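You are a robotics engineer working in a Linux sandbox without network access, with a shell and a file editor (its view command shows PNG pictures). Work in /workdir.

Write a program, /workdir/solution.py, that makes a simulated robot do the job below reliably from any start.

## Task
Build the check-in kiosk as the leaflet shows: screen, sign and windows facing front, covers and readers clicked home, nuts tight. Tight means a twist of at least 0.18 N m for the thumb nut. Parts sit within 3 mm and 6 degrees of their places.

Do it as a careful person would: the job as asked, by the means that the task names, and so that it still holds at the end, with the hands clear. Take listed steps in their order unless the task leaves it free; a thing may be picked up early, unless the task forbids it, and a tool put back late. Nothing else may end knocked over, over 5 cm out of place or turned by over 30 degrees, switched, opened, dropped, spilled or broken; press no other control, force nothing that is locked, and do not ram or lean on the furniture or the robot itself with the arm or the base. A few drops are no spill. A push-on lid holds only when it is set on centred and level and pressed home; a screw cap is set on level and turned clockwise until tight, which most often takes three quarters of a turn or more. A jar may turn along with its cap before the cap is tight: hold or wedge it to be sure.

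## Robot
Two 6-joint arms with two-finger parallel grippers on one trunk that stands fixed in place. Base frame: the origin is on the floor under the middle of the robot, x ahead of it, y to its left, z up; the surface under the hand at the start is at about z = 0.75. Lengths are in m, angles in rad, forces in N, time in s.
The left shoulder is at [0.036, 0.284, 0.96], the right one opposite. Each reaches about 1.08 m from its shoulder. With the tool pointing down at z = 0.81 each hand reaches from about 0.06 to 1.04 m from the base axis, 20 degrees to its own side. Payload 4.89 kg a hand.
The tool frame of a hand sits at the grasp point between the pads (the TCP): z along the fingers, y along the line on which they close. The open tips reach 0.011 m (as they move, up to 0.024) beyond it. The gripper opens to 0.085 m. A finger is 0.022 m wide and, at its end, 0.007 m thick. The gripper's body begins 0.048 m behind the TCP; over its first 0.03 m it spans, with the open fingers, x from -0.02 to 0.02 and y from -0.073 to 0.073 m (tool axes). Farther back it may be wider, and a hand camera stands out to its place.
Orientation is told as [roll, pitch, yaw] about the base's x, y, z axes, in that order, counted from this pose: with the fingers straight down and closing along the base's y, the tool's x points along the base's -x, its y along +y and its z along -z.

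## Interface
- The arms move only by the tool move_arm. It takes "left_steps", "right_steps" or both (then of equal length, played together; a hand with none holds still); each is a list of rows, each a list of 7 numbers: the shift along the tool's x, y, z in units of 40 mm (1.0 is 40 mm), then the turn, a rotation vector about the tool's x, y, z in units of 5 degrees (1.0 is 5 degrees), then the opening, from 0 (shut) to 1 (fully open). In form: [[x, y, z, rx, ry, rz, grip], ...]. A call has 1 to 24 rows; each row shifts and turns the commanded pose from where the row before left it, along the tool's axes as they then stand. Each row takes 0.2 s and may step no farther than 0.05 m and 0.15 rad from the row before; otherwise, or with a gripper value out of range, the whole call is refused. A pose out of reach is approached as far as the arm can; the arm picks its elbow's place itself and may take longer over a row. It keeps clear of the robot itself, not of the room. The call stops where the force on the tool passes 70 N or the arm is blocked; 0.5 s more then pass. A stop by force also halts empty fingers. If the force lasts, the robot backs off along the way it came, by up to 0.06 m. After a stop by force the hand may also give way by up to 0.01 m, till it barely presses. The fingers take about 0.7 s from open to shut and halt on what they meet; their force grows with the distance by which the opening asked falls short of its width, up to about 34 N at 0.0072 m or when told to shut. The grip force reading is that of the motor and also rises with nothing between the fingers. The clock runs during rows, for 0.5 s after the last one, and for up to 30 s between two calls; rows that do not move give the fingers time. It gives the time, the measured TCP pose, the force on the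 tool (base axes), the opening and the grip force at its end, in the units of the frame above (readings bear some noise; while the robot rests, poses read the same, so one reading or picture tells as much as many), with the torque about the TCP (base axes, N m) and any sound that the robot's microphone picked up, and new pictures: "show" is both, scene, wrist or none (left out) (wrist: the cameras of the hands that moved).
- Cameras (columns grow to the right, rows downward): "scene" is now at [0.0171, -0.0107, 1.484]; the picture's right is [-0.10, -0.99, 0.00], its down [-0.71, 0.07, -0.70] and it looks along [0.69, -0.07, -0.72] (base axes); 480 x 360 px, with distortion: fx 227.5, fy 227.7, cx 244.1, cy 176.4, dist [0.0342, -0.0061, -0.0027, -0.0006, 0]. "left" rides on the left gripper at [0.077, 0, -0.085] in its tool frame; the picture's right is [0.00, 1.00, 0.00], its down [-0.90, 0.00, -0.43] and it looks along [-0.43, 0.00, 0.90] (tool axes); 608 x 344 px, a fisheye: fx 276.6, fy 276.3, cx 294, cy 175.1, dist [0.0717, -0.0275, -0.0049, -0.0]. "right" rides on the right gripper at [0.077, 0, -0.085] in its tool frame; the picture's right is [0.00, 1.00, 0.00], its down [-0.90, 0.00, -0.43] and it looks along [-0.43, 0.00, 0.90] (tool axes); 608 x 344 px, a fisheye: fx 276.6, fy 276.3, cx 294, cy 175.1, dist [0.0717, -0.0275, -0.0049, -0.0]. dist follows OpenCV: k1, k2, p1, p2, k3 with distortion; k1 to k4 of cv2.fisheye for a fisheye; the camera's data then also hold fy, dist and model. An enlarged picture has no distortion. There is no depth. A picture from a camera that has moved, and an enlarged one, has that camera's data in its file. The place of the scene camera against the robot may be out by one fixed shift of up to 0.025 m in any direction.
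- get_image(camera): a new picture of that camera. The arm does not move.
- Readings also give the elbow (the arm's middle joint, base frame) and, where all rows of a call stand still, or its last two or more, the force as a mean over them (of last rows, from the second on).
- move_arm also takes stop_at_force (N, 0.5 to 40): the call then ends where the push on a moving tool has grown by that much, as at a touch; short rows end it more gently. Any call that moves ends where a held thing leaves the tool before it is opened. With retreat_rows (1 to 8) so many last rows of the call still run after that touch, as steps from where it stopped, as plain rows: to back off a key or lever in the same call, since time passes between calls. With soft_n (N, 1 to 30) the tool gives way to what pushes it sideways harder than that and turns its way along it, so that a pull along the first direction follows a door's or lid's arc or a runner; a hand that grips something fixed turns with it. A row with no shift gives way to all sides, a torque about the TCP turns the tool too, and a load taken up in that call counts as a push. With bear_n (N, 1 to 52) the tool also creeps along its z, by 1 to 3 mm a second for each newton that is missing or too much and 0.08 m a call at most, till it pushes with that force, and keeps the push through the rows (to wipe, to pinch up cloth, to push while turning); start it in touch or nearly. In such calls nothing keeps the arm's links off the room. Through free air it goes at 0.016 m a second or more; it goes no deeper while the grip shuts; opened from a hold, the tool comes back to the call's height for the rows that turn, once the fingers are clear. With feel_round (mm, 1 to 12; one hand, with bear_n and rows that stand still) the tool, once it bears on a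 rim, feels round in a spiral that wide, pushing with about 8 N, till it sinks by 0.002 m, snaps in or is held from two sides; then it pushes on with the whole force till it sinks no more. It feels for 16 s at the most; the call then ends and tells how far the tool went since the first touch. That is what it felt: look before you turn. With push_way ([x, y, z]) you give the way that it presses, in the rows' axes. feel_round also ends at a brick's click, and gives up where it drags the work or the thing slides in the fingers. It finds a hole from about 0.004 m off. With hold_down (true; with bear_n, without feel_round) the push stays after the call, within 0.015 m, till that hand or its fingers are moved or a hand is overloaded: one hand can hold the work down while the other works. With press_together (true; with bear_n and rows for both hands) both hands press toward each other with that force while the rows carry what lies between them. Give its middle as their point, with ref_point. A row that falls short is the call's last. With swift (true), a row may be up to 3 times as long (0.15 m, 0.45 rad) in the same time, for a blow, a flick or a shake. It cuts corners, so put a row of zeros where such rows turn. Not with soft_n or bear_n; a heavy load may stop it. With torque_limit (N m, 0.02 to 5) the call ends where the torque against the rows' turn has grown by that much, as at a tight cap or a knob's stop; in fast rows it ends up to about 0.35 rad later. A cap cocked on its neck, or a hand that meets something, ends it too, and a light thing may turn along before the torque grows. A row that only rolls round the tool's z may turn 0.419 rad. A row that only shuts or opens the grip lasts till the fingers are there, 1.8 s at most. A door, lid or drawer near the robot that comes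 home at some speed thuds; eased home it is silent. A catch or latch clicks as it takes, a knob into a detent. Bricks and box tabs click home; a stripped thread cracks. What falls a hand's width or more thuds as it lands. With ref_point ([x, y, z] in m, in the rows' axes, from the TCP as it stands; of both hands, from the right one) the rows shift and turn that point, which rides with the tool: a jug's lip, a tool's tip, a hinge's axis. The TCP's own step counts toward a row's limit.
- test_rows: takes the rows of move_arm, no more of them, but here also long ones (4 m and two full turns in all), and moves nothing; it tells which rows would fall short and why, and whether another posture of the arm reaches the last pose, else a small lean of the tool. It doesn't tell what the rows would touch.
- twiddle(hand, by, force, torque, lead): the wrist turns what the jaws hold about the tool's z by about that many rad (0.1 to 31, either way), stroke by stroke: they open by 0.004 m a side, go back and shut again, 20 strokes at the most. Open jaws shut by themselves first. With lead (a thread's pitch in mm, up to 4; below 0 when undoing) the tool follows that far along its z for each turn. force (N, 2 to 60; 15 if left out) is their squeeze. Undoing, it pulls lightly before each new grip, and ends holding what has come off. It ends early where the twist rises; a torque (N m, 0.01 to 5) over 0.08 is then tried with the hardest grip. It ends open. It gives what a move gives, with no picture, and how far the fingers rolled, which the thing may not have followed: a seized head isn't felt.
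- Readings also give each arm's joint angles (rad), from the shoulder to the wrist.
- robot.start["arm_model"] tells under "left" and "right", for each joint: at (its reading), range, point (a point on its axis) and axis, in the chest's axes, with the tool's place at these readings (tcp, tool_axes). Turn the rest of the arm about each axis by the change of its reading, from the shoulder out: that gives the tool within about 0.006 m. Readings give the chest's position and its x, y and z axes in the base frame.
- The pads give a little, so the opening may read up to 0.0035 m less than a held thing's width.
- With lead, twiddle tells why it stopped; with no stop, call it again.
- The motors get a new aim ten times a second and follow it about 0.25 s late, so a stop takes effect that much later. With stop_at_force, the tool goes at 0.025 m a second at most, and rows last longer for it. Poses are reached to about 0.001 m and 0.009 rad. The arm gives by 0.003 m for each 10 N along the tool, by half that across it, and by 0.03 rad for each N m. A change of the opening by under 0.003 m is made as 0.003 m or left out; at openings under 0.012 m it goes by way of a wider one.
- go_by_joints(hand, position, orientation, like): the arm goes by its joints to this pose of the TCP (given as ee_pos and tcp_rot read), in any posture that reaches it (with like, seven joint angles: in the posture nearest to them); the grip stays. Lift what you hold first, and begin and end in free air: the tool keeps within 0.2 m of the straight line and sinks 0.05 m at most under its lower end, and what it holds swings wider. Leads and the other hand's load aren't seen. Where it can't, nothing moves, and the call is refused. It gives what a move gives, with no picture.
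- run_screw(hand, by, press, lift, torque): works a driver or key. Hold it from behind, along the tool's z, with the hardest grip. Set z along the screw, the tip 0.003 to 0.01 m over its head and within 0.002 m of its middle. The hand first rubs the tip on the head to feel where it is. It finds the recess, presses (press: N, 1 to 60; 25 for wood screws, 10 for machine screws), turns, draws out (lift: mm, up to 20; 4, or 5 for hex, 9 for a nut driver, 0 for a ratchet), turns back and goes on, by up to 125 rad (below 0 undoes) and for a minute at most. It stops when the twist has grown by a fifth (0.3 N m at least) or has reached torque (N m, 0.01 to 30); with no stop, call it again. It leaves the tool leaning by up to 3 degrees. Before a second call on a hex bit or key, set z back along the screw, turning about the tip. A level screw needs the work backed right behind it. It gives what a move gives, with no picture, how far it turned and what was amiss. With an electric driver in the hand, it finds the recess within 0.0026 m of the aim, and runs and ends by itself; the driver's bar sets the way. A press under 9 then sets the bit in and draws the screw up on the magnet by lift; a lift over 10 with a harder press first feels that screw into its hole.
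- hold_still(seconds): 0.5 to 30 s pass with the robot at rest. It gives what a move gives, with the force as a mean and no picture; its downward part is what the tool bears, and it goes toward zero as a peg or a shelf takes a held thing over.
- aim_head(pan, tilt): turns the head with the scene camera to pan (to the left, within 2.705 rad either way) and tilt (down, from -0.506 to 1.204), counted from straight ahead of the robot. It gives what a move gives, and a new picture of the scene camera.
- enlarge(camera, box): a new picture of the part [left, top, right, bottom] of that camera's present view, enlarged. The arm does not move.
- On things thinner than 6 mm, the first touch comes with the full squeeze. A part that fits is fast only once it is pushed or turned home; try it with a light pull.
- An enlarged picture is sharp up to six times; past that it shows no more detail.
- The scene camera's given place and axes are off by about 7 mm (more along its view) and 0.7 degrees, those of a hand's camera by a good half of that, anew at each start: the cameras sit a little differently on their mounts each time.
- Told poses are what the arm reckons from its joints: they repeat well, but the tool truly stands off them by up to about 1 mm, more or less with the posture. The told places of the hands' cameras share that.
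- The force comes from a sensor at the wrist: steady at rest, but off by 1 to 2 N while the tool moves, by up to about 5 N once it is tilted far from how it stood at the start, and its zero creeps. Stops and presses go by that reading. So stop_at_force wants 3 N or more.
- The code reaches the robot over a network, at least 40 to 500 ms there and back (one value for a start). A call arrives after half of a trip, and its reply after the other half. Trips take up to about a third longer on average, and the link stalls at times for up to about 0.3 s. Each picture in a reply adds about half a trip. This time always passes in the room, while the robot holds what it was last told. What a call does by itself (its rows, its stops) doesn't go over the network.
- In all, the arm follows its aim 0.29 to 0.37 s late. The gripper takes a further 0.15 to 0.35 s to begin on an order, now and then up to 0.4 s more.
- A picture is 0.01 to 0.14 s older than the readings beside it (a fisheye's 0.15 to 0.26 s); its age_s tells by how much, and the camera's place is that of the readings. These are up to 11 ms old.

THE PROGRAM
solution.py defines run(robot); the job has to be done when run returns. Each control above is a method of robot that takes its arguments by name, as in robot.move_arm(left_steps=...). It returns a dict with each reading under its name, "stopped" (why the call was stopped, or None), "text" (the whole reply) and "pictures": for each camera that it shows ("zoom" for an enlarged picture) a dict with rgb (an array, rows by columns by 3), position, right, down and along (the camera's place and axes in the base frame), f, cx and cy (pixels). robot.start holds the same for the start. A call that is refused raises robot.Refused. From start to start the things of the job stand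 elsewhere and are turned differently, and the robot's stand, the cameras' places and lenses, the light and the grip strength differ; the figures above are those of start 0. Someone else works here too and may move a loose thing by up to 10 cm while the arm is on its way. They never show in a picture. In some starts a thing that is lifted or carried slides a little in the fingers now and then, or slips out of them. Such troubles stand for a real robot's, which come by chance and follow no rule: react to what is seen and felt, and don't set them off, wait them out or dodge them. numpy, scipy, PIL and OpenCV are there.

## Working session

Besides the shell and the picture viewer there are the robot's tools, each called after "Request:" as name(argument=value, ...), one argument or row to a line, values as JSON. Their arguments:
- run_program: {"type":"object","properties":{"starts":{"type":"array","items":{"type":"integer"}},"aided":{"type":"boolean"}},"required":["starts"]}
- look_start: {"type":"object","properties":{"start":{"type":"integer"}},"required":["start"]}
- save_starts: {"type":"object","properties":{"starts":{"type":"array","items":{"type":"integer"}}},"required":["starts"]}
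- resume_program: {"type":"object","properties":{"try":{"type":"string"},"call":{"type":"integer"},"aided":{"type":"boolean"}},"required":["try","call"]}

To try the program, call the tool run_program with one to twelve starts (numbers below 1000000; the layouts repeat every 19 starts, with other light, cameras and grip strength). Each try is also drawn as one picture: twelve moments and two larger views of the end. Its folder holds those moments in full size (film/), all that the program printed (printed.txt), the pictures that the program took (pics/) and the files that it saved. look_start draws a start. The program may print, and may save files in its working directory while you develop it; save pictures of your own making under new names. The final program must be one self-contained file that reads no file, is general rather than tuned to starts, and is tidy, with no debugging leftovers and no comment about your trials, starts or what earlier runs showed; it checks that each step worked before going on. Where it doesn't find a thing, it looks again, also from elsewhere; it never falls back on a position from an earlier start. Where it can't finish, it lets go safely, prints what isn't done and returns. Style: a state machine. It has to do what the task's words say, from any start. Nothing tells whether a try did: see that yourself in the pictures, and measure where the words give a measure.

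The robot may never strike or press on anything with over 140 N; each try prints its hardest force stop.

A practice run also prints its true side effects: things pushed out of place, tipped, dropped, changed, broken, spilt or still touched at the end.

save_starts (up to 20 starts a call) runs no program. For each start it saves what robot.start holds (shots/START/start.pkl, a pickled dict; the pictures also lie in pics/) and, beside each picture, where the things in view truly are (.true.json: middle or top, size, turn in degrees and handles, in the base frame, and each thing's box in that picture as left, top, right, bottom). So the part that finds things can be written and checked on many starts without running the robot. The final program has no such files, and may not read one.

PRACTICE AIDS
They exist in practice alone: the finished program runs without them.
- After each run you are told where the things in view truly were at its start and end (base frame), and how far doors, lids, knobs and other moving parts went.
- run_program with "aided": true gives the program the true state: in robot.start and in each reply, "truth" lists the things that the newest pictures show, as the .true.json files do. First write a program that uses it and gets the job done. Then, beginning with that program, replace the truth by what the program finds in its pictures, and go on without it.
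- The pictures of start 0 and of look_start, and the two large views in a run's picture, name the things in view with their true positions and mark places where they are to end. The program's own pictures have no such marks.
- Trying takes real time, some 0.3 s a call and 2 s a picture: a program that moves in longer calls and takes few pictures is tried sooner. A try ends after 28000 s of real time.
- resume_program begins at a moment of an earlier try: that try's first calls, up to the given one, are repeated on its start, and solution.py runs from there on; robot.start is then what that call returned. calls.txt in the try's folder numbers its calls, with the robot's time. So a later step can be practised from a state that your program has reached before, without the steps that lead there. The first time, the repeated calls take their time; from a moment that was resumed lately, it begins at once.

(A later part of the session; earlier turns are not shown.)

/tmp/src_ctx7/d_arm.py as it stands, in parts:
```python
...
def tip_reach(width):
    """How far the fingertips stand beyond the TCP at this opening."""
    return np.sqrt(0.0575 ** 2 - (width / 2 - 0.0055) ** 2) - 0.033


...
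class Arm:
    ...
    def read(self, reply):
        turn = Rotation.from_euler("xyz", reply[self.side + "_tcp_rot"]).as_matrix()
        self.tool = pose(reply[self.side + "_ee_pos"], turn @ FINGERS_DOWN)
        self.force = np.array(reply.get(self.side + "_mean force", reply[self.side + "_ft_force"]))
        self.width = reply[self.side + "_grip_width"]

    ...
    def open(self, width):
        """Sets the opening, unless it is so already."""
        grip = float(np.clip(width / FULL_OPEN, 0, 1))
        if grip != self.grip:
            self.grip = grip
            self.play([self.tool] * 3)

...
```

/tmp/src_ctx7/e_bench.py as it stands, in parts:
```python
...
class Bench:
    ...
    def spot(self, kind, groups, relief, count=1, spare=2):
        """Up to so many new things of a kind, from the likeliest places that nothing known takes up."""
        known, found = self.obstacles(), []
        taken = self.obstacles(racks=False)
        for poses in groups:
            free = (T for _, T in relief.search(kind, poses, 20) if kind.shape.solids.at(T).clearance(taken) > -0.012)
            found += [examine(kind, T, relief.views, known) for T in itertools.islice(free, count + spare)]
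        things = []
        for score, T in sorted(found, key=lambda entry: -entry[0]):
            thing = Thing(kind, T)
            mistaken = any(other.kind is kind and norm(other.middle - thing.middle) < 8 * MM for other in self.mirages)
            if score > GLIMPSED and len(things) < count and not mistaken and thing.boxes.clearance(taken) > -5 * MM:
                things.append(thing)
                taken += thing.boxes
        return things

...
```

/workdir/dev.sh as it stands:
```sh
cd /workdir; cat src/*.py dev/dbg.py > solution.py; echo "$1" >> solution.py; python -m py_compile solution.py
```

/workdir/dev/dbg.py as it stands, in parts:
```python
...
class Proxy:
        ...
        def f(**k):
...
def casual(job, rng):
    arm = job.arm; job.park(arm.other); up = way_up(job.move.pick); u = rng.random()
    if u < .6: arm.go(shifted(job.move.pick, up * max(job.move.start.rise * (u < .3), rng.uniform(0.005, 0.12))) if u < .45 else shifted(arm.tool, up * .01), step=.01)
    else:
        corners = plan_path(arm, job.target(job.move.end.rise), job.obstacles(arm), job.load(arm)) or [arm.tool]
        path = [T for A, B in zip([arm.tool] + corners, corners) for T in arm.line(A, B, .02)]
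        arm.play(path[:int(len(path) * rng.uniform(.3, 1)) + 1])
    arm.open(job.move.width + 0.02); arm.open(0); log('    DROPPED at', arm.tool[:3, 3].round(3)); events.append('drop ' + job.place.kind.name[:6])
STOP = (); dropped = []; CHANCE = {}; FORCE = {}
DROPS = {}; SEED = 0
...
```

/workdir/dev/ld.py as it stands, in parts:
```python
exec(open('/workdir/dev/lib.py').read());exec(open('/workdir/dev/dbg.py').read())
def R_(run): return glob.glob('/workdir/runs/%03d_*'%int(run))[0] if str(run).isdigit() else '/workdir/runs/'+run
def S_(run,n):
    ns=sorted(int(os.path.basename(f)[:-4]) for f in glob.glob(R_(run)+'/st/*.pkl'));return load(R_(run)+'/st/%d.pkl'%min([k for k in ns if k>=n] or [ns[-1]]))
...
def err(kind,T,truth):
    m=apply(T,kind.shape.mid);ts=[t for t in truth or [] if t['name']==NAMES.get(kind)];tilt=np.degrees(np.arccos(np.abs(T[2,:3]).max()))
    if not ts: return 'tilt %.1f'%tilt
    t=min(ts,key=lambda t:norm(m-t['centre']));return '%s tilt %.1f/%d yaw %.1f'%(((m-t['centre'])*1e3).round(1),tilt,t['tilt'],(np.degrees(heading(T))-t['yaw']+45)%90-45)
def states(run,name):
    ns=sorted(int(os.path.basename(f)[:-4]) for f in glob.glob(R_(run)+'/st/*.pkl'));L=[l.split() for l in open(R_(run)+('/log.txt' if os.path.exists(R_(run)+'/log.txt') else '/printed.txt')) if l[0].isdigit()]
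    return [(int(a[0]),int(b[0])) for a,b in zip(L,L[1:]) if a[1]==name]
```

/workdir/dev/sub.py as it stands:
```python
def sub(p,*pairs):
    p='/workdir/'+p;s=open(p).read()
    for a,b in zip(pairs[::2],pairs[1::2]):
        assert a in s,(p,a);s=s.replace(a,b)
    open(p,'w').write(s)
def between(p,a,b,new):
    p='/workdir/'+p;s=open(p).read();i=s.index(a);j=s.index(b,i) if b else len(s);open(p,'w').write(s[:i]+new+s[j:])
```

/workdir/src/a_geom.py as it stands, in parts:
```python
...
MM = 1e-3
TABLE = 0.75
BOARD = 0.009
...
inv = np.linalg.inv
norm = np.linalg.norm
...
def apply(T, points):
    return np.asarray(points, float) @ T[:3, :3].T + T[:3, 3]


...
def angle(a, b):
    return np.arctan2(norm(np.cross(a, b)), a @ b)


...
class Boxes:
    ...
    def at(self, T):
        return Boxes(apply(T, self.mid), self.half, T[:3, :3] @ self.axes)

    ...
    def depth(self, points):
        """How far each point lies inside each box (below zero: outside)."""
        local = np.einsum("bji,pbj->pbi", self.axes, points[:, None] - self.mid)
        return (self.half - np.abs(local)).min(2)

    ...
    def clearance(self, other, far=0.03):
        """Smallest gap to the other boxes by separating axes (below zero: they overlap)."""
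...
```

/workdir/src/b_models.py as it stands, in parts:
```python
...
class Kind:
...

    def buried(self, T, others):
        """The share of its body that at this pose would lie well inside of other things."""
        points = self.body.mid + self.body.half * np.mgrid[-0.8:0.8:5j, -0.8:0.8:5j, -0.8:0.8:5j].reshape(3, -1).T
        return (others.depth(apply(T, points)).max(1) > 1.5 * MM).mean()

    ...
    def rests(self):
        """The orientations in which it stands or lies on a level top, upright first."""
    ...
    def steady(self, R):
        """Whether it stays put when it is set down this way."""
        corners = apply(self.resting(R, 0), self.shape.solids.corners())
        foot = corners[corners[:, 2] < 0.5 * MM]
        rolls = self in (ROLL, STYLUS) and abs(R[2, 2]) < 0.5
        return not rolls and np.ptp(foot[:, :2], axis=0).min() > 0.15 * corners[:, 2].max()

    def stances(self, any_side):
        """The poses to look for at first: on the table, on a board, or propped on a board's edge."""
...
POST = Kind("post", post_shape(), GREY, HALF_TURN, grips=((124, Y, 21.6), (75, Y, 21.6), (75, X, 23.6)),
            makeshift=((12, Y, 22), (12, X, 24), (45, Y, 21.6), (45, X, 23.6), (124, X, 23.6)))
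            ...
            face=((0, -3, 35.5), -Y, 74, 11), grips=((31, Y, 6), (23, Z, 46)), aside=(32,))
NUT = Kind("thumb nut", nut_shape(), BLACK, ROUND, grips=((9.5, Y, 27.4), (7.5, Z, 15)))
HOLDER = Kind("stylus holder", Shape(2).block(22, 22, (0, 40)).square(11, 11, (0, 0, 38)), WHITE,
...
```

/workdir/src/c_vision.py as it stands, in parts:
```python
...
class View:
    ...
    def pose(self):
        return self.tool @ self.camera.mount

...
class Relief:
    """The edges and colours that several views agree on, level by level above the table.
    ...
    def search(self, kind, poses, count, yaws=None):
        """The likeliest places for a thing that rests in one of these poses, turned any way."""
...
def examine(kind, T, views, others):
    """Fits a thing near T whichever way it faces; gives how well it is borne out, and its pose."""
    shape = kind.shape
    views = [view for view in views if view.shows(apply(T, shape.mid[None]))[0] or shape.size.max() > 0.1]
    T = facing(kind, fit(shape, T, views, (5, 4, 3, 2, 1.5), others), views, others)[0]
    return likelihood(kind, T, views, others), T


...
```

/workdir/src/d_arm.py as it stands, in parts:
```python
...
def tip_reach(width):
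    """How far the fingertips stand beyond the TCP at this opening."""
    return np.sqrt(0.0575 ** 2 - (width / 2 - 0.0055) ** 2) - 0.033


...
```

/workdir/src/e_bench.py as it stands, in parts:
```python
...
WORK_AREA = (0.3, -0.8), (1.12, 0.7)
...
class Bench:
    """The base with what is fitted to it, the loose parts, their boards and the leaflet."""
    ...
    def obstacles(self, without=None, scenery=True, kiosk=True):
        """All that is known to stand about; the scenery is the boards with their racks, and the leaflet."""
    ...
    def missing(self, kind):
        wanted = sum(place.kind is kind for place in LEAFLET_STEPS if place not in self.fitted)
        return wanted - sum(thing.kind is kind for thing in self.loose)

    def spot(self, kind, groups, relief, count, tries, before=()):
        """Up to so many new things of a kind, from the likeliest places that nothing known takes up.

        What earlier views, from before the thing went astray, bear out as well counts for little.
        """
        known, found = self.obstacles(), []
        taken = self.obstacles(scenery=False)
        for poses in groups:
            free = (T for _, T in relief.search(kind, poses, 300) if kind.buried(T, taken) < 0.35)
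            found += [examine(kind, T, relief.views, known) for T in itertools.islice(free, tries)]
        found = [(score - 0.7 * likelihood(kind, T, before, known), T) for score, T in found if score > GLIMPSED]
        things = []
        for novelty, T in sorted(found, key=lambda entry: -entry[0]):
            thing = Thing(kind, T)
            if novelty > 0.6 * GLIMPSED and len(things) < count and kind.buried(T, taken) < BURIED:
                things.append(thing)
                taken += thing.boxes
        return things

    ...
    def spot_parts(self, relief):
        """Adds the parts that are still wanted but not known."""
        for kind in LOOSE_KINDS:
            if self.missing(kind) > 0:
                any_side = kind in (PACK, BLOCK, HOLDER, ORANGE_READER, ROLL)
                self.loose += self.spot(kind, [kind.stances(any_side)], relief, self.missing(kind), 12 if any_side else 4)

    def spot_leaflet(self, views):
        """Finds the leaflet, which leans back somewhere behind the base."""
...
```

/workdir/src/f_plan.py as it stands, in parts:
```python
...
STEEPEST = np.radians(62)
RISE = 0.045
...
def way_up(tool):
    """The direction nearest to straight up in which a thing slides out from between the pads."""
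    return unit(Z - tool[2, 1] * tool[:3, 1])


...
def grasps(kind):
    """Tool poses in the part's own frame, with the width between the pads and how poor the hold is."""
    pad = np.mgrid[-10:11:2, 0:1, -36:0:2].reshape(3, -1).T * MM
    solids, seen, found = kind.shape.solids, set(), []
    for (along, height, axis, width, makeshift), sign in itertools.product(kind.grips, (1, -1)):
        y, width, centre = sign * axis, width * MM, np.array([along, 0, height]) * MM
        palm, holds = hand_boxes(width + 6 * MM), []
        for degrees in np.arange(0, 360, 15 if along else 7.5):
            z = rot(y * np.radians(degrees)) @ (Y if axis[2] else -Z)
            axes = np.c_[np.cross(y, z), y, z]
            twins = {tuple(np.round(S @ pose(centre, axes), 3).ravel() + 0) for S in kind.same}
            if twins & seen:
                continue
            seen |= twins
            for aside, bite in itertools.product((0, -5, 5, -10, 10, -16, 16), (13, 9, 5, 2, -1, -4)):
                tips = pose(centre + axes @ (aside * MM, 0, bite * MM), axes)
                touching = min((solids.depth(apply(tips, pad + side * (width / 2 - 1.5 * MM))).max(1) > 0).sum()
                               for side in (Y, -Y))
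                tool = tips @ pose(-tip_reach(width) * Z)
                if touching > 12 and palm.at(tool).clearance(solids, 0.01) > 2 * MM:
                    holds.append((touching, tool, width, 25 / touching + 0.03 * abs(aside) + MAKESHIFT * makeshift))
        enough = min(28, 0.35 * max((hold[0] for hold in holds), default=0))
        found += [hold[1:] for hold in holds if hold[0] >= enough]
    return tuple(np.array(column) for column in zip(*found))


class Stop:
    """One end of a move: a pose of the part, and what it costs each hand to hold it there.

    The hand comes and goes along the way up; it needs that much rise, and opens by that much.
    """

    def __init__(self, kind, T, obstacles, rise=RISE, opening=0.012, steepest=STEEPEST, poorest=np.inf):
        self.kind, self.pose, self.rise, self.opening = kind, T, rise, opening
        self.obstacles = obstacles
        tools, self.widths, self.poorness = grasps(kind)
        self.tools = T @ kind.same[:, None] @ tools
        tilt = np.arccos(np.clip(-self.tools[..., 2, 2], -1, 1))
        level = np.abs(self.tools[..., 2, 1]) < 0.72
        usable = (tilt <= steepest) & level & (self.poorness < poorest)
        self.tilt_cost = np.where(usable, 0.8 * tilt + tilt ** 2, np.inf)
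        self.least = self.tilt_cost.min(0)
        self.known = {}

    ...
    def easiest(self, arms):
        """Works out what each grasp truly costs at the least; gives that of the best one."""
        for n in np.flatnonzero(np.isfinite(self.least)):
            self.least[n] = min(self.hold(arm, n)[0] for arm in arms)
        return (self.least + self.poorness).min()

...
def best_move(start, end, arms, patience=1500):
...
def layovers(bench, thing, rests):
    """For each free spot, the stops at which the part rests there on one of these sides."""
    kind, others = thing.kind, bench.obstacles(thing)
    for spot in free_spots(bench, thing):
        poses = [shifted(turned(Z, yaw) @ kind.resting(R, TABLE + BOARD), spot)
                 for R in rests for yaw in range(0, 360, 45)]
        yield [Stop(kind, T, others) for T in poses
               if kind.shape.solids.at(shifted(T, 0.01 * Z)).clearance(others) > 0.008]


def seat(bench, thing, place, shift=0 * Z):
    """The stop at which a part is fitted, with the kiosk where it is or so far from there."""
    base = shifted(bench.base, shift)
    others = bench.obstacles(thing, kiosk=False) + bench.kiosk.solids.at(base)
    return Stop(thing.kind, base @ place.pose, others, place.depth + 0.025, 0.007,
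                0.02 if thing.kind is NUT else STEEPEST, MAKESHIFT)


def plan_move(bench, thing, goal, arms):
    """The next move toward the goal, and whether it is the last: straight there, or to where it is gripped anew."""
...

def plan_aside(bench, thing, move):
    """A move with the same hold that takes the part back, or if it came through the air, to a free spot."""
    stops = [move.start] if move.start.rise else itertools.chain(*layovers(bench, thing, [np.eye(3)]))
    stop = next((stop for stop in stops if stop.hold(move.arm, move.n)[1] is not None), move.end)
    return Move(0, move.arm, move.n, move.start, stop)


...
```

```bash
cd /workdir; cut -c1-140 runs/040_start41/log.txt | head -70; echo; cut -c1-140 runs/039_start39/log.txt | head -40; cat /tmp/t8_*.txt | cut -c1-200
```

```text
573 LOOK [ 0.9 -1.1  4.3] [177.8  23.6  -3.4]
577 PLAN 
    #578 move  h=nan F=[0.4 0.8 0. ] M=[-0.14  0.06  0.01] w=0.0  
    #579 move  h=nan F=[-0.4 -0.5 -0.9] M=[-0.02  0.13  0.02] w=84.7  
    #580 move  h=nan F=[0.  0.3 0. ] M=[-0.01  0.02  0.01] w=0.0  
    #581 move  h=nan F=[-0.2 -0.  -0.1] M=[0.02 0.   0.04] w=0.0  
    #582 move stop_at_force=4 h=nan F=[-0.3 -0.3 -0.4] M=[ 0.1  -0.03  0.03] w=0.0  
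    #583 move stop_at_force=7 h=nan F=[0.  0.3 0. ] M=[0.01 0.01 0.  ] w=0.0 9 (left hand): TOUCH's line, as far along as the tool got 
    #584 move  h=nan F=[-0.7  0.5 -0.7] M=[-0.01 -0.08 -0.02] w=0.0  
    #585 move  h=nan F=[-0.1  0.2 -0.5] M=[ 0.08 -0.03  0.  ] w=0.0  
577 PUSH 
585 LOOK [ 2.  -3.4  0.9] [ 0.  -0.  50.4]
591 PLAN 
    #592 move  h=nan F=[-0.3  0.3 -0.6] M=[ 0.01 -0.05  0.02] w=0.0  
    #593 move  h=nan F=[-0.8 -0.2 -0.4] M=[ 0.   -0.11  0.07] w=0.0  
    #594 move stop_at_force=4 h=nan F=[-0.6  0.2 -0. ] M=[-0.04 -0.03  0.03] w=0.0  
    #595 move stop_at_force=7 h=nan F=[-0.8  0.  -0.6] M=[-0.01 -0.09  0.06] w=0.0  
    #596 move  h=nan F=[-1.  -0.6 -0.6] M=[ 0.08 -0.14  0.11] w=0.0  
    #597 move  h=nan F=[-1.1 -0.  -0.7] M=[-0.03 -0.15  0.07] w=0.0  
591 PUSH 
597 LOOK [3.8 4.2 0.2] [-0.  -0.  33.2]
603 PLAN 
    #604 move  h=nan F=[-0.   0.4 -0.3] M=[-0.02  0.02  0.01] w=0.0  
    #605 move  h=nan F=[1.  0.9 0.1] M=[-0.12  0.07  0.03] w=0.0  
    #606 move stop_at_force=4 h=nan F=[0.4 0.9 0.4] M=[-0.1   0.05  0.04] w=0.0  
    #607 move stop_at_force=7 h=nan F=[ 1.1  1.3 -0.2] M=[-0.14  0.15  0.01] w=0.0  
    #608 move  h=nan F=[ 0.7  0.6 -0.1] M=[-0.1   0.08  0.  ] w=0.0  
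    #609 move  h=nan F=[ 0.2  1.  -0.1] M=[-0.13  0.02 -0.01] w=0.0  
603 PUSH 
609 LOOK [5.5 7.8 0.4] [-0. -0. 24.]
614 PLAN 
    #615 move  h=nan F=[0.1 0.7 0.2] M=[-0.03  0.03  0.  ] w=0.0  
    #616 move  h=nan F=[-0.6 -0.2 -0.5] M=[ 0.03 -0.06  0.02] w=0.0  
    #617 move stop_at_force=4 h=nan F=[-0.7  0.1 -0.1] M=[ 0.01 -0.07  0.03] w=0.0  
    #618 move stop_at_force=7 h=nan F=[ 0.  -0.2 -0.9] M=[ 0.04 -0.01  0.03] w=0.0  
    #619 move stop_at_force=7 h=nan F=[ 0.   0.  -0.8] M=[ 0.03 -0.03  0.03] w=0.0  
    #620 move stop_at_force=7 h=nan F=[-0.2  0.  -0.7] M=[ 0.04 -0.05  0.04] w=0.0  
    #621 move  h=nan F=[-0.8  0.2 -0.8] M=[-0.01 -0.12  0.01] w=0.0  
    #622 move  h=nan F=[-0.7  0.2 -0.6] M=[ 0.02 -0.13  0.02] w=0.0  
614 PUSH 
622 LOOK [10.2 -3.1 -4.1] [ -4.8 -25.1  20. ]
627 PLAN 
    #628 move  h=nan F=[ 0.3  0.5 -0.5] M=[-0.03  0.03  0.  ] w=0.0  
    #629 move  h=nan F=[ 0.4  1.4 -0.3] M=[-0.19  0.01  0.03] w=0.0  
    #630 move stop_at_force=4 h=nan F=[0.9 1.5 0.1] M=[-0.21  0.15  0.01] w=0.0  
    #631 move stop_at_force=7 h=nan F=[ 1.1  1.2 -0. ] M=[-0.14  0.17  0.02] w=0.0  
    #632 move  h=nan F=[0.3 1.3 0. ] M=[-0.23  0.04  0.01] w=0.0  
    #633 move  h=nan F=[ 0.6  1.5 -0.2] M=[-0.18  0.09 -0.01] w=0.0  
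627 PUSH 
633 LOOK [13.4 -1.5 -5.2] [ 19.8  19.9 -87. ]
638 PLAN 
638 PUSH 
638 SEARCH found [ 0.754 -0.042  0.808] up [-0.004  0.993 -0.119]
638 LOOK 
646 SEARCH found [ 0.54  -0.249  0.758] up [ 0.209  0.037 -0.977]
675 LOOK [-1.2 -0.1 -0.1] [ 1.  12.2 12. ]
680 PLAN 
    #681 move  h=nan F=[ 0.1 -0.3 -1.3] M=[0.1  0.04 0.  ] w=0.0  
    #682 move  h=nan F=[ 1.1 -0.3 -1.3] M=[0.04 0.14 0.03] w=0.0  
    #683 move stop_at_force=4 h=nan F=[ 1.4 -0.7 -0.6] M=[0.11 0.21 0.02] w=0.0  
    #684 move stop_at_force=7 h=nan F=[ 1.  -1.5 -0.4] M=[0.22 0.12 0.01] w=0.0  
    #685 move stop_at_force=7 h=nan F=[ 1.  -1.1 -0.7] M=[0.14 0.15 0.01] w=0.0  
    #686 move  h=nan F=[ 0.8 -0.3 -1.9] M=[0.03 0.12 0.  ] w=0.0  
    #687 move  h=nan F=[ 0.4 -0.7 -1.3] M=[ 0.1   0.07 -0.01] w=0.0  
680 PUSH 
687 LOOK [-2.7 -2.  -0.3] [ 0.  -0.  82.7]
694 PLAN 
694 PUSH 
694 SEARCH found [0.784 0.002 0.827] up [-0.     0.991 -0.131]
694 LOOK 

449 PLAN 
    #450 move  h=nan F=[ 0.8 -0.1  1.8] M=[-0.08  0.2  -0.01] w=0.0  
    #451 move  h=nan F=[1.1 0.  1.3] M=[0.01 0.18 0.  ] w=0.0  
    #452 move stop_at_force=4 h=nan F=[ 1.2 -0.2  1.1] M=[-0.01  0.23 -0.02] w=0.0  
    #453 move stop_at_force=7 h=nan F=[ 1.6 -0.3  0.6] M=[ 0.01  0.22 -0.01] w=0.0 8 (left hand): TOUCH's line, as far along as the tool got
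    #454 move  h=nan F=[1.1 0.4 0.9] M=[-0.08  0.19 -0.05] w=0.0  
    #455 move  h=nan F=[1.1 0.3 0.4] M=[-0.07  0.14 -0.06] w=0.0  
449 PUSH 
455 LOOK [-0.1 -2.2 -0. ] [ 0.  -0.  -0.5]
461 PLAN 
    #462 move  h=nan F=[ 1.5 -0.2  1.2] M=[0.   0.24 0.05] w=0.0  
    #463 move  h=nan F=[ 1.1 -0.1  0.9] M=[ 0.    0.2  -0.01] w=0.0  
    #464 move  h=nan F=[ 1.1 -0.4  0.8] M=[0.03 0.21 0.  ] w=0.0  
    #465 move stop_at_force=4 h=nan F=[1.4 0.2 0.9] M=[-0.06  0.21 -0.05] w=0.0  
    #466 move stop_at_force=7 h=nan F=[1.2 1.6 2. ] M=[-0.05  0.19 -0.03] w=0.0  
    #467 move stop_at_force=7 h=nan F=[1.2 1.1 1.9] M=[-0.05  0.15 -0.03] w=0.0  
    #468 move  h=nan F=[ 0.9 -0.2  0.5] M=[0.01 0.14 0.  ] w=0.0  
    #469 move  h=nan F=[1.  0.1 0.1] M=[-0.01  0.12 -0.02] w=0.0  
461 PUSH 
    473 MOVED stylus holder [0.658, -0.136, 0.778] from [0.663, -0.096, 0.761]
469 LOOK [ 0.   5.9 17.5] [-9.   0.1  0.6]
475 PLAN left cost 2.8 w 24 tilt 6 15 final False
475 APPROACH [ 0.2  0.  -0.2] [-0.1 -0.1 -0. ]
479 GRASP 
482 LIFT 
483 CARRY 
    486 MOVED stylus holder [0.659, -0.112, 0.761] from [0.658, -0.136, 0.778]
    follow 0.82>0.88/194 [-0.4  0.1 -0.2] [-0.1  0.1 -0. ] kiosk 0.66/31
    #488 move stop_at_force=3 h=0.2 F=[1.4 0.1 1. ] M=[-0.02  0.22  0.  ] w=24.0 14 (left hand): TOUCH's line, as far along as the tool got 
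485 LAY_DOWN 
490 LOOK [-0.5  0.1 -0.1] [-0.3  0.   0.1]
495 PLAN left cost 0.9 w 24 tilt 0 0 final True
495 APPROACH [0.  0.2 0.1] [ 0. -0.  0.]
498 GRASP 
501 LIFT 
502 CARRY 
    follow 0.63>0.86/250 0.47>0.65/360 [-0.   0.6 -0.7] [-0.2 -0.   0. ] kiosk 0.77/319 0.64/492
    follow 0.86>0.87/251 0.68>0.70/360 [-0.1 -0.   0.2] [-0.2  0.1  0. ] kiosk 0.81/308 0.64/532
504 ALIGN  base [0.  0.  0.2] [ 0.  0. -0.]
    #513 move  h=29.2 F=[ 0.9  0.  -0.4] M=[-0.03  0.09 -0.01] w=24.0  
022_start11 leaf [ 0.29 -0.01] missing [] ['blue reader 0.40 0mm'] ['0.53', '0.50'] 100s
021_start15 leaf [ 0.24 -0.03] missing [] [] ['0.57', '0.40'] 99s
022_start4 leaf [0.28 0.05] missing [] [] ['0.59', '0.56'] 100s
022_start6 leaf [0.27 0.02] missing [] [] ['0.51', '0.57'] 87s
022_start9 leaf [0.27 0.02] missing [] [] ['0.52', '0.52'] 95s
026_start13 leaf [0.27 0.03] missing [] [] ['0.54', '0.55'] 92s
026_start17 leaf [ 0.25 -0.04] missing [] ['printer cover 0.45 0mm', 'label roll 0.41 1mm'] ['0.52', '0.44'] 90s
032_start20 leaf [ 0.25 -0.02] missing ['post'] [] ['0.46', '0.61'] 91s
032_start24 leaf [0.26 0.03] missing [] [] ['0.53', '0.60'] 97s
032_start36 leaf [ 0.26 -0.03] missing [] [] ['0.55', '0.62'] 95s
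026_start12 leaf [ 0.23 -0.01] missing [] [] ['0.46', '0.65'] 96s
026_start16 leaf [0.27 0.01] missing [] [] ['0.56', '0.57'] 91s
022_start5 leaf [0.26 0.04] missing ['post'] ['ballast block 0.36 5mm'] ['0.48', '0.50'] 97s
022_start8 leaf [ 0.3  -0.04] missing [] [] ['0.50', '0.60'] 86s
026_start10 leaf [ 0.28 -0.04] missing [] [] ['0.49', '0.56'] 88s
026_start14 leaf [ 0.32 -0.03] missing [] [] ['0.57', '0.54'] 87s
032_start19 leaf [ 0.3  -0.01] missing [] [] ['0.56', '0.62'] 97s
032_start22 leaf [ 0.24 -0.02] missing [] ['stylus holder 0.39 6mm', 'ballast block 0.45 0mm'] ['0.46', '0.50'] 101s
032_start27 leaf [ 0.3  -0.04] missing [] [] ['0.49', '0.54'] 87s
```

```bash
cd /workdir; cat > /tmp/a.py <<'E'
exec(open('/workdir/dev/ld.py').read())
job,st=S_('040_start41',577);b=job.bench;t=job.thing;arms=job.arms;kind=t.kind;others=b.obstacles(t)
tools,w,p=grasps(kind);print(len(w),sorted(set(np.round(np.degrees(np.arccos(np.clip(-tools[w>.02,2,2],-1,1)))))))
start=Stop(kind,t.pose,others);goal=seat(b,t,job.place);print(start.easiest(arms),goal.easiest(arms))
print('start',sorted(set(np.round(np.degrees(np.arccos(np.clip(-tools[np.isfinite(start.least),2,2],-1,1)))))))
print([(R[2],kind.steady(R)) for R in kind.rests()])
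for stops in layovers(b,t,[R for R in kind.rests() if kind.steady(R)]):
    print(len(stops))
    for s in stops[::8]:
        s.easiest(arms);print(s.pose[2,:3],sorted(set(np.round(np.degrees(np.arccos(np.clip(-tools[np.isfinite(s.least)&(w>.02),2,2],-1,1)))))))
    print([(m.end.pose[2,:3]) for s in stops if (m:=best_move(start,s,arms,150))])
    break
E
OMP_NUM_THREADS=1 python /tmp/a.py &
cat > /tmp/b.py <<'E'
exec(open('/workdir/dev/ld.py').read())
for run in ('032_start20','022_start5'):
    job,st=S_(run,175);V=job.first_views;b=Bench();b.base=S_(run,int(states(run,'NEXT')[0][0]))[0].bench.base
    truth={t['name']+str(t['centre']):t for v in V for t in v.truth or []}.values()
    b.spot_leaflet(V);relief=Relief(V,*WORK_AREA);kind=POST;known=b.obstacles();taken=b.obstacles(scenery=False)
    for s,T in relief.search(kind,kind.stances(False),8):
        sc,F=examine(kind,T,V,known);print(round(s),kind.buried(T,taken),apply(T,kind.shape.mid),round(sc,2),err(kind,F,truth))
E
OMP_NUM_THREADS=1 python /tmp/b.py; wait
```

```text
1066 [np.float64(0.0), np.float64(8.0), np.float64(15.0), np.float64(23.0), np.float64(30.0), np.float64(38.0), np.float64(45.0), np.float64(53.0), np.float64(60.0), np.float64(68.0), np.float64(75.0), np.float64(82.0), np.float64(83.0), np.float64(90.0), np.float64(98.0), np.float64(105.0), np.float64(112.0), np.float64(120.0), np.float64(128.0), np.float64(135.0), np.float64(142.0), np.float64(150.0), np.float64(158.0), np.float64(165.0), np.float64(172.0), np.float64(180.0)]
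0.8892799922269106 0.48159335901916345
start [np.float64(165.0), np.float64(172.0), np.float64(180.0)]
[(array([0., 0., 1.]), np.True_), (array([0., 1., 0.]), np.True_), (array([ 0.,  0., -1.]), np.True_)]
24
[0. 0. 1.] [np.float64(0.0), np.float64(8.0), np.float64(15.0), np.float64(23.0), np.float64(30.0), np.float64(38.0), np.float64(45.0), np.float64(53.0), np.float64(60.0)]
[0. 1. 0.] [np.float64(30.0), np.float64(38.0), np.float64(45.0), np.float64(53.0), np.float64(60.0), np.float64(68.0), np.float64(75.0), np.float64(82.0), np.float64(83.0), np.float64(90.0), np.float64(98.0), np.float64(105.0), np.float64(112.0), np.float64(120.0), np.float64(128.0), np.float64(135.0), np.float64(142.0), np.float64(150.0)]
[ 0.  0. -1.] [np.float64(165.0), np.float64(172.0), np.float64(180.0)]
[array([ 0.,  0., -1.]), array([ 0.,  0., -1.]), array([ 0.,  0., -1.]), array([ 0.,  0., -1.]), array([ 0.,  0., -1.]), array([ 0.,  0., -1.]), array([ 0.,  0., -1.]), array([ 0.,  0., -1.])]
97 0.0 [0.632 0.032 0.836] 0.22 [ -82.8 -233.8  -12.2] tilt 0.3/0 yaw -4.7
93 0.0 [ 0.694 -0.024  0.85 ] 0.21 [ -21.1 -289.5    6. ] tilt 0.4/0 yaw -5.0
92 0.0 [0.638 0.098 0.836] 0.18 [ -77.3 -169.    -8.6] tilt 0.6/0 yaw -5.6
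91 0.0 [0.71  0.162 0.85 ] 0.22 [  -4.9 -104.2    5.4] tilt 0.8/0 yaw -4.9
91 0.0 [0.574 0.404 0.845] 0.18 [-141.   -54.7   -2.6] tilt 0.5/0 yaw 2.3
89 0.0 [0.716 0.458 0.845] 0.48 [ 0.4 -0.3  1.9] tilt 0.5/0 yaw 3.5
87 0.0 [0.716 0.266 0.845] 0.53 [ 0.4 -0.4  2.1] tilt 0.6/0 yaw 4.9
85 0.0 [0.77  0.118 0.836] 0.18 [  55.  -147.3  -11.9] tilt 0.3/0 yaw 10.0
116 0.0 [ 0.674 -0.136  0.85 ] 0.19 [ -40.6 -302.3    3.3] tilt 0.8/0 yaw -6.8
109 0.0 [0.68  0.046 0.85 ] 0.23 [ -33.8 -120.2    4.2] tilt 2.8/0 yaw 0.9
104 0.0 [0.716 0.358 0.845] 0.52 [ 0.3 -0.7  0.1] tilt 0.2/0 yaw -5.0
103 0.0 [ 0.61  -0.086  0.836] 0.17 [-104.9 -252.   -13. ] tilt 0.6/0 yaw -5.9
101 0.0 [0.714 0.166 0.845] 0.56 [0.3 1.4 0.3] tilt 0.5/0 yaw -3.4
95 0.0 [0.582 0.266 0.836] 0.11 [-132.2  -91.4   -9.1] tilt 0.5/0 yaw -7.0
89 0.0 [ 0.612 -0.02   0.836] 0.16 [-103.  -185.8   -9.8] tilt 0.4/0 yaw -1.9
87 0.0 [0.582 0.282 0.836] 0.12 [-132.1  -75.3   -6.4] tilt 1.3/0 yaw -3.7
```

```bash
cd /workdir; cat > /tmp/a.py <<'E'
exec(open('/workdir/dev/sub.py').read())
sub('src/e_bench.py','if kind.buried(T, taken) < 0.35)','if kind.shape.solids.at(T).clearance(taken) > -0.012)',
'self.missing(kind), 12 if any_side else 4)','self.missing(kind), 12)')
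sub('src/f_plan.py','''                touching = min((solids.depth(apply(tips, pad + side * (width / 2 - 1.5 * MM))).max(1) > 0).sum()
                               for side in (Y, -Y))
''','''                touching = min(kind.holds(apply(tips, pad + side * (width / 2 - 1.5 * MM))).sum() for side in (Y, -Y))
''')
sub('src/b_models.py','''    def buried(self''','''    def holds(self, points):
        """Which of these points of its own frame lie inside of it."""
        radius = self.shape.size[0] / 2 if self.round else np.inf
        return (self.shape.solids.depth(points).max(1) > 0) & (norm(points[:, :2], axis=1) < radius)

    def buried(self''','grips=((9.5, Y, 27.4), (7.5, Z, 15)))','\n           grips=((9.5, Y, 27.4), (7.5, Z, 15)), makeshift=((8, Y, 27.4), (11, Y, 27.4)))','ROUND, \n','ROUND,\n')
exec(open('/workdir/dev/ld.py').read())
job,st=S_('040_start41',577);b=job.bench;t=job.thing;arms=job.arms;kind=t.kind;others=b.obstacles(t)
for k in range(4):
    t0=time.time();m,f=plan_move(b,t,seat(b,t,job.place),arms);print(m and (m.cost,m.arm.side,m.width,m.start.poorness[m.n],np.degrees(angle(m.pick[:3,2],-Z)),np.degrees(angle(m.put[:3,2],-Z)),m.end.pose[2],inv(m.pick)@np.r_[t.middle,1]),f,time.time()-t0)
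    if f or not m: break
    t.pose=m.end.pose
for run in ('038_start56','038_start53'):
  for a,_ in states(run,'PLAN'):
    job,st=S_(run,a);b=job.bench;t=job.thing
    if t.kind.round:
        old=S_(run,a+1)[0].move;m,f=plan_move(b,t,seat(b,t,job.place),(job.arm,job.arm.other));print(t.kind.name,f,round(m.cost,2),round(old.cost,2),(inv(m.pick)@np.r_[t.middle,1])[:3],(inv(old.pick)@np.r_[t.middle,1])[:3],np.degrees(angle(m.pick[:3,2],-Z)).round(),np.degrees(angle(old.pick[:3,2],-Z)).round())
E
OMP_NUM_THREADS=1 python /tmp/a.py
```

```text
None False 24.142897844314575
thumb nut True 0.84 0.58 [0.    0.    0.021] [ 0.    -0.     0.021] 0.0 0.0
thumb nut True 0.83 0.57 [ 0.    -0.     0.021] [ 0.    -0.     0.021] 0.0 0.0
thumb nut True 1.27 1.01 [0.    0.    0.021] [0.    0.    0.021] 0.0 0.0
thumb nut True 0.99 0.73 [0.    0.    0.021] [0.    0.    0.021] 0.0 0.0
label roll True 0.84 0.72 [-0.     0.     0.018] [-0.    -0.     0.018] 5.0 5.0
stylus True 0.72 0.64 [-0.003  0.     0.036] [-0.     0.     0.053] 8.0 0.0
thumb nut True 0.96 0.7 [-0.    -0.     0.021] [-0.     0.001  0.02 ] 0.0 0.0
thumb nut True 0.84 0.58 [-0.    -0.     0.021] [0.    0.    0.021] 0.0 0.0
label roll True 0.61 0.5 [-0.    -0.     0.018] [-0.     0.     0.018] 7.0 7.0
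stylus True 0.65 0.55 [0.001 0.    0.035] [ 0.    -0.001  0.029] 8.0 8.0
```

```bash
cd /workdir; cat > /tmp/a.py <<'E'
exec(open('/workdir/dev/ld.py').read())
job,st=S_('040_start41',577);b=job.bench;t=job.thing;arms=job.arms;kind=t.kind;others=b.obstacles(t)
tools,w,p=grasps(kind);ang=np.round(np.degrees(np.arccos(np.clip(-tools[:,2,2],-1,1))))
start=Stop(kind,t.pose,others);goal=seat(b,t,job.place);print(start.easiest(arms),goal.easiest(arms))
ok=np.isfinite(start.least);print('start',sorted(set(ang[ok])),len(w))
for stops in layovers(b,t,[R for R in kind.rests() if kind.steady(R)]):
    print(stops[0].pose[:3,3])
    for s in stops[::4]:
        s.easiest(arms);o=np.isfinite(s.least)&(w>.02);print(s.pose[2,:3],np.array(sorted(set(ang[o]))),(o&ok).sum())
    for pat in (150,1500):
        firsts=[m for s in stops if (m:=best_move(start,s,arms,pat))];print([(m.end.pose[2,2].round(),round(m.cost,1)) for m in firsts])
    lasts=[m for s in stops if (m:=best_move(s,goal,arms,150))];print([(m.start.pose[2,2].round(),round(m.cost,1)) for m in lasts])
    for pat in (30,300): print([round(m.cost,1) for f in firsts for l in lasts if (m:=best_move(f.end,l.start,arms,pat))])
    break
E
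OMP_NUM_THREADS=1 python /tmp/a.py
```

```text
1.3221804251273435 0.6980435754693799
start [np.float64(120.0), np.float64(128.0), np.float64(135.0), np.float64(142.0), np.float64(150.0), np.float64(158.0), np.float64(165.0), np.float64(172.0), np.float64(180.0)] 2936
[ 0.6   -0.267  0.759]
[0. 0. 1.] [ 0.  8. 15. 23. 30. 38. 45. 53. 60.] 0
[0. 0. 1.] [ 0.  8. 15. 23. 30. 38. 45. 53. 60.] 0
[0. 1. 0.] [ 30.  38.  45.  53.  60.  68.  75.  82.  83.  90.  98. 105. 112. 120. 128. 135. 142. 150.] 7
[0. 1. 0.] [ 30.  38.  45.  53.  60.  68.  75.  82.  83.  90.  98. 105. 112. 120. 128. 135. 142. 150.] 8
[ 0.  0. -1.] [120. 128. 135. 142. 150. 158. 165. 172. 180.] 146
[ 0.  0. -1.] [120. 128. 135. 142. 150. 158. 165. 172. 180.] 146
[(np.float64(0.0), np.float64(6.7)), (np.float64(0.0), np.float64(6.8)), (np.float64(0.0), np.float64(6.8)), (np.float64(0.0), np.float64(6.8)), (np.float64(0.0), np.float64(6.7)), (np.float64(0.0), np.float64(6.7)), (np.float64(0.0), np.float64(6.7)), (np.float64(0.0), np.float64(6.9)), (np.float64(-1.0), np.float64(1.4)), (np.float64(-1.0), np.float64(1.4)), (np.float64(-1.0), np.float64(1.4)), (np.float64(-1.0), np.float64(1.4)), (np.float64(-1.0), np.float64(1.4)), (np.float64(-1.0), np.float64(1.4)), (np.float64(-1.0), np.float64(1.4)), (np.float64(-1.0), np.float64(1.4))]
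[(np.float64(0.0), np.float64(6.7)), (np.float64(0.0), np.float64(6.8)), (np.float64(0.0), np.float64(6.8)), (np.float64(0.0), np.float64(6.8)), (np.float64(0.0), np.float64(6.7)), (np.float64(0.0), np.float64(6.7)), (np.float64(0.0), np.float64(6.7)), (np.float64(0.0), np.float64(6.9)), (np.float64(-1.0), np.float64(1.4)), (np.float64(-1.0), np.float64(1.4)), (np.float64(-1.0), np.float64(1.4)), (np.float64(-1.0), np.float64(1.4)), (np.float64(-1.0), np.float64(1.4)), (np.float64(-1.0), np.float64(1.4)), (np.float64(-1.0), np.float64(1.4)), (np.float64(-1.0), np.float64(1.4))]
[(np.float64(1.0), np.float64(0.8)), (np.float64(1.0), np.float64(0.8)), (np.float64(1.0), np.float64(0.8)), (np.float64(1.0), np.float64(0.8)), (np.float64(1.0), np.float64(0.8)), (np.float64(1.0), np.float64(0.8)), (np.float64(1.0), np.float64(0.8)), (np.float64(1.0), np.float64(0.8))]
[np.float64(4.4), np.float64(4.4), np.float64(4.4), np.float64(4.4), np.float64(4.4), np.float64(4.4), np.float64(4.4), np.float64(4.4), np.float64(4.4), np.float64(4.4), np.float64(4.4), np.float64(4.4), np.float64(4.5), np.float64(4.5), np.float64(4.4), np.float64(4.4), np.float64(4.4), np.float64(4.4), np.float64(4.4), np.float64(4.4), np.float64(4.4), np.float64(4.4), np.float64(4.4), np.float64(4.4), np.float64(4.4), np.float64(4.4), np.float64(4.4), np.float64(4.4)]
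[np.float64(4.4), np.float64(4.4), np.float64(4.4), np.float64(4.4), np.float64(4.4), np.float64(4.4), np.float64(4.4), np.float64(4.4), np.float64(4.4), np.float64(4.4), np.float64(4.4), np.float64(4.4), np.float64(4.4), np.float64(4.4), np.float64(4.4), np.float64(4.4), np.float64(4.4), np.float64(4.4), np.float64(4.4), np.float64(4.4), np.float64(4.4), np.float64(4.4), np.float64(4.4), np.float64(4.4), np.float64(4.5), np.float64(4.5), np.float64(4.5), np.float64(4.5), np.float64(4.5), np.float64(4.5), np.float64(4.5), np.float64(4.5), np.float64(4.4), np.float64(4.4), np.float64(4.4), np.float64(4.4), np.float64(4.4), np.float64(4.4), np.float64(4.4), np.float64(4.4), np.float64(4.4), np.float64(4.4), np.float64(4.4), np.float64(4.4), np.float64(4.4), np.float64(4.4), np.float64(4.4), np.float64(4.4), np.float64(4.4), np.float64(4.4), np.float64(4.4), np.float64(4.4), np.float64(4.4), np.float64(4.4), np.float64(4.4), np.float64(4.4), np.float64(4.4), np.float64(4.4), np.float64(4.4), np.float64(4.4), np.float64(4.4), np.float64(4.4), np.float64(4.4), np.float64(4.4)]
```

```bash
cd /workdir; cat > /tmp/a.py <<'E'
exec(open('/workdir/dev/sub.py').read())
sub('src/f_plan.py','''    The hand comes and goes along the way up; it needs that much rise, and opens by that much.
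    """

    def __init__(self, kind, T, obstacles, rise=RISE, opening=0.012, steepest=STEEPEST, poorest=np.inf):''','''    The hand comes and goes along the way up; it needs that much rise, opens by that much, and keeps above the floor.
    """

    def __init__(self, kind, T, obstacles, rise=RISE, opening=0.012, steepest=STEEPEST, poorest=np.inf, floor=TABLE):''',
'''        usable = (tilt <= steepest) & level & (self.poorness < poorest)
''','''        x, y, z, height = np.moveaxis(self.tools[..., 2, :], -1, 0)
        tips = height + z * tip_reach(self.widths + opening) - 0.011 * np.abs(x) - self.widths / 2 * np.abs(y)
        usable = (tilt <= steepest) & level & (self.poorness < poorest) & (tips > floor + 0.5 * MM)
''','Stop(kind, T, others) for T in poses','Stop(kind, T, others, floor=TABLE + BOARD) for T in poses',
'''    return np.sqrt''' if 0 else 'def plan_aside','def plan_aside')
exec(open('/workdir/dev/ld.py').read())
job,st=S_('040_start41',577);b=job.bench;t=job.thing;arms=job.arms;kind=t.kind;others=b.obstacles(t)
for k in range(4):
    t0=time.time();m,f=plan_move(b,t,seat(b,t,job.place),arms);print(m and (m.cost,m.arm.side,m.width,m.start.poorness[m.n],np.degrees(angle(m.pick[:3,2],-Z)),np.degrees(angle(m.put[:3,2],-Z)),m.end.pose[2],inv(m.pick)@np.r_[t.middle,1]),f,time.time()-t0)
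    if f or not m: break
    t.pose=m.end.pose
E
OMP_NUM_THREADS=1 python /tmp/a.py; cat dev/t5.py
```

```text
(np.float64(6.706308340177337), 'right', np.float64(0.0274), np.float64(3.2125), np.float64(52.50021996427669), np.float64(37.50000000000001), array([0.   , 1.   , 0.   , 0.773]), array([0.005, 0.   , 0.022, 1.   ])) False 12.480263471603394
(np.float64(4.357457858298318), 'right', np.float64(0.0274), np.float64(1.1904761904761905), np.float64(59.99999999999997), np.float64(30.00000000000003), array([0.   , 0.   , 1.   , 0.759]), array([0.001, 0.   , 0.024, 1.   ])) False 9.630362033843994
(np.float64(0.8350262623701005), 'right', np.float64(0.0274), np.float64(0.7142857142857143), np.float64(0.0), np.float64(0.3129461384311816), array([-0.003,  0.004,  1.   ,  0.925]), array([0.   , 0.   , 0.021, 1.   ])) True 0.12758636474609375
# plan from random fallen poses
exec(open('/workdir/dev/ld.py').read())
rng=np.random.default_rng(int(sys.argv[1]));names=sys.argv[2].split(',');N=int(sys.argv[3])
for name in names:
  for it in range(N):
    run=rng.choice(['022_start11','022_start4','022_start6','022_start9','020_start2','021_start15'])
    n=[int(l.split()[0]) for l in open(R_(run)+'/log.txt') if '==== '+name+' t' in l]
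    if not n: continue
    job,st=S_(run,n[0]+1);b=job.bench;thing=job.thing;k=thing.kind
    for a in job.arms: a.tool=a.parked
    rests=[R for R in k.rests() if k.steady(R) or k.round]
    while True:
        i=rng.integers(len(rests));p=np.r_[b.base[:2,3]*rng.random()+0,0]*0
        s=rng.random();p[:2]=b.base[:2,3]*s+thing.middle[:2]*(1-s)+rng.normal(0,.05,2)
        R=rot(Z*rng.uniform(0,7))@rests[i]
        ok=False
        for h in (0,BOARD,.014):
            T=shifted(k.resting(R,TABLE+h),p)
            if k.shape.solids.at(T).clearance(b.obstacles(thing))>-.0008: ok=True;break
        if ok: break
    thing.pose=T;t=time.time();arms=sorted(job.arms,key=lambda a:norm(a.shoulder-thing.middle))
    m,final=plan_move(b,thing,seat(b,thing,job.place),arms)
    s='%s %s up %s at %s room %.0f: %.1fs '%(run,name,rests[i][2].round(),thing.middle.round(2),1e3*k.shape.solids.at(shifted(T,.01*Z)).clearance(b.obstacles(thing)[b.obstacles(thing).corners()[:,2].reshape(-1,8).max(1)>T[2,3]+.012]),time.time()-t)
    tl=lambda T:np.degrees(angle(T[:3,2],-Z))
    if m is None: s+='NONE'
    else:
        s+='%s cost %.1f w %d tilt %d %d %s'%(m.arm.side,m.cost,m.width*1e3,tl(m.pick),tl(m.put),'direct' if final else 'hand' if m.sequel else 'lay up %s'%m.end.pose[2,:3].round())
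        if m.sequel: s+=' at %s give %s take %s w %d tilt %d %d'%(m.end.pose[:3,3].round(2),(apply(inv(m.end.pose)@m.put,.02*Z)*1e3).round(),(apply(inv(m.end.pose)@m.sequel.pick,.02*Z)*1e3).round(),m.sequel.width*1e3,tl(m.sequel.pick),tl(m.sequel.put))
    print(s,flush=True)
```

```bash
cd /workdir; ./dev.sh "RESUME=('038_start41',573);UNTIL=11;STOP=('PUSH',)"
```

```text
(no output)
```

Request:
resume_program(
  try="038_start41",
  call=573,
  aided=true,
)

```text
start 41: the program ran to its end; ended at 1761 s after 69 calls; force stops 0; side effects: none; picture: runs/043_start41/film.png
truly, at the start (base frame, m): kiosk base middle [0.742, -0.027, 0.772], turned -100.0 degrees; ballast block middle [0.632, -0.503, 0.765], turned -80.0 degrees; ballast block middle [0.739, -0.384, 0.774], turned -21.0 degrees; power pack middle [0.53, -0.223, 0.765], turned 84.0 degrees; frame post middle [0.765, 0.408, 0.845], turned -90.0 degrees; frame post middle [0.765, 0.216, 0.845], turned -90.0 degrees; tablet sill middle [0.524, 0.209, 0.758], turned 92.0 degrees; check-in tablet middle [0.83, 0.312, 0.811], turned -90.0 degrees; frame rail middle [0.703, 0.312, 0.769], turned -90.0 degrees; header sign middle [0.765, 0.312, 0.782], turned -90.0 degrees; label roll middle [0.576, -0.084, 0.764], turned 43.0 degrees; stylus holder middle [0.894, -0.375, 0.77], turned 157.0 degrees; stylus middle [0.817, -0.237, 0.806], turned -90.0 degrees; ballast cover middle [0.585, 0.312, 0.777], turned -90.0 degrees; thumb nut middle [0.61, -0.274, 0.766], turned -171.0 degrees; thumb nut middle [0.593, -0.352, 0.766], turned -90.0 degrees
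truly, at the end (base frame, m): kiosk base middle [0.742, -0.027, 0.772], turned -100.0 degrees; frame post middle [0.726, -0.117, 0.85], turned 79.0 degrees; frame post middle [0.758, 0.064, 0.85], turned -100.0 degrees; tablet sill middle [0.742, -0.026, 0.8], turned 80.0 degrees; check-in tablet middle [0.742, -0.026, 0.86], turned -100.0 degrees; frame rail middle [0.742, -0.026, 0.924], turned 81.0 degrees; header sign middle [0.765, 0.312, 0.782], turned -90.0 degrees; label roll middle [0.576, -0.084, 0.764], turned 43.0 degrees; stylus holder middle [0.894, -0.375, 0.77], turned 157.0 degrees; stylus middle [0.817, -0.237, 0.806], turned -90.0 degrees; ballast cover middle [0.809, -0.038, 0.782], turned 80.0 degrees; thumb nut middle [0.758, 0.064, 0.933], turned -171.0 degrees; thumb nut middle [0.726, -0.117, 0.933], turned -78.0 degrees; printer cover middle [0.739, -0.312, 0.779], turned -90.0 degrees; card reader middle [0.739, -0.23, 0.784], turned -90.0 degrees; ticket scanner middle [0.84, -0.318, 0.773], turned 102.0 degrees
[]
[] []
END t=1761 real=196 cpu=30
```

```bash
cd /workdir; cut -c1-140 runs/043_start41/log.txt | head -70
```

```text
573 LOOK [ 0.8 -1.   4.4] [176.2  33.   -3.4]
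577 PLAN right cost 6.8 w 27 tilt 52 37 final False
577 APPROACH [ 0.3  0.1 -0. ] [ 0.   0.  10.6]
580 GRASP 
583 LIFT 
584 CARRY 
    follow 0.46>0.62/66 [ 0.5 -0.1  0.4] [ 0. -0.  0.] kiosk 0.55/13
    #589 move stop_at_force=3 h=-0.1 F=[-0.7 -1.  -1.2] M=[ 0.24 -0.08 -0.07] w=27.9 14 (right hand): TOUCH's line, as far along as the tool
586 LAY_DOWN 
591 LOOK [ 4.3 -0.3 -0.9] [ -0.3 -29.7  -1.2]
596 PLAN right cost 4.5 w 27 tilt 60 30 final False
596 APPROACH [ 0.1 -0.  -0. ] [-0.  -0.   0.1]
599 GRASP 
602 LIFT 
603 CARRY 
    follow 0.68>0.82/60 [ 0.8  0.1 -0.6] [ 0.1  0.1 -0.1] kiosk 0.00/0
    #607 move stop_at_force=3 h=0.1 F=[ 0.8 -1.  -0.3] M=[ 0.15 -0.03  0.12] w=26.0 14 (right hand): TOUCH's line, as far along as the tool 
604 LAY_DOWN 
609 LOOK [ 0.6 -0.3 -0.5] [ 0.1 -0.1 20.3]
614 PLAN right cost 0.9 w 27 tilt 0 0 final True
614 APPROACH [0.1 0.  0. ] [-0.  -0.  -3.4]
617 GRASP 
620 LIFT 
621 CARRY 
    follow 0.70>0.78/56 0.34>0.45/57 [-1.1  0.1  1. ] [-0.  -0.2  0. ] kiosk 0.66/669 0.76/102
    follow 0.77>0.79/56 0.52>0.54/58 [ 0.2  0.  -0.2] [-0.1 -0.8 -0. ] kiosk 0.67/196 0.73/123
622 ALIGN  base [ 1.5  0.6 -0.3] [-0.1  0.1  0.1]
    #631 move  h=6.6 F=[ 0.7 -0.3 -0.9] M=[0.03 0.09 0.03] w=27.6  
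630 ENTER 
    #632 move  h=7.6 F=[ 0.5 -0.4 -0.8] M=[0.07 0.04 0.03] w=37.6  
    #633 move  h=6.7 F=[ 0.5 -0.3 -0.6] M=[0.06 0.08 0.01] w=37.6  
    #634 move  h=6.7 F=[ 0.4 -0.4 -0.3] M=[0.05 0.06 0.01] w=27.2  
    #635 twid by=31 h=5.7 F=[ 0.2 -0.5 -0.4] M=[0.05 0.02 0.01] w=41.2  
    #636 twid by=31 h=3.3 F=[ 0.6 -0.6 -0.4] M=[ 0.1   0.07 -0.02] w=41.2  
    #637 twid by=31 h=3.6 F=[-0.4 -1.  -0.8] M=[ 0.13 -0.05  0.01] w=41.2 the twist at the wrist rose to the torque asked for 
    #638 move  h=nan F=[-0.4 -1.  -0.8] M=[ 0.13 -0.03  0.02] w=34.0  
    #639 move  h=nan F=[ 0.4 -0.1 -1.5] M=[-0.03  0.08  0.02] w=34.0  
631 TIGHTEN 
    in_place True [-0.5 -0.4  0.1] [0.3 0.3 0.2]
639 CHECK  base [ 0.  -0.6  0. ] [-0.  -0.  -0.3]
```

```bash
cd /workdir; for r in 038_start56 038_start41 038_start39 038_start53; do grep -A8 "==== tablet" runs/$r/log.txt | grep "CARRY\|PLAN"; done; cat > /tmp/a.py <<'E'
exec(open('/workdir/dev/sub.py').read())
sub('dev/dbg.py',"up = way_up(job.move.pick); u = rng.random()","up = way_up(job.move.pick); u = rng.random() if U is None else U","STOP = ();","STOP = (); U = None;")
E
python /tmp/a.py
```

```text
372 PLAN left cost 0.2 w 9 tilt 0 0 final True
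379 CARRY 
410 PLAN left cost 0.2 w 9 tilt 0 0 final True
417 CARRY 
372 PLAN left cost 0.2 w 9 tilt 0 0 final True
379 CARRY 
410 PLAN left cost 1.5 w 9 tilt 22 22 final True
417 CARRY 
```

```bash
cd /workdir; ./dev.sh "RESUME=('038_start39',379);UNTIL=8;STOP=('PUSH',);CHANCE={'':1};SEED=int(time.time())"
```

```text
(no output)
```

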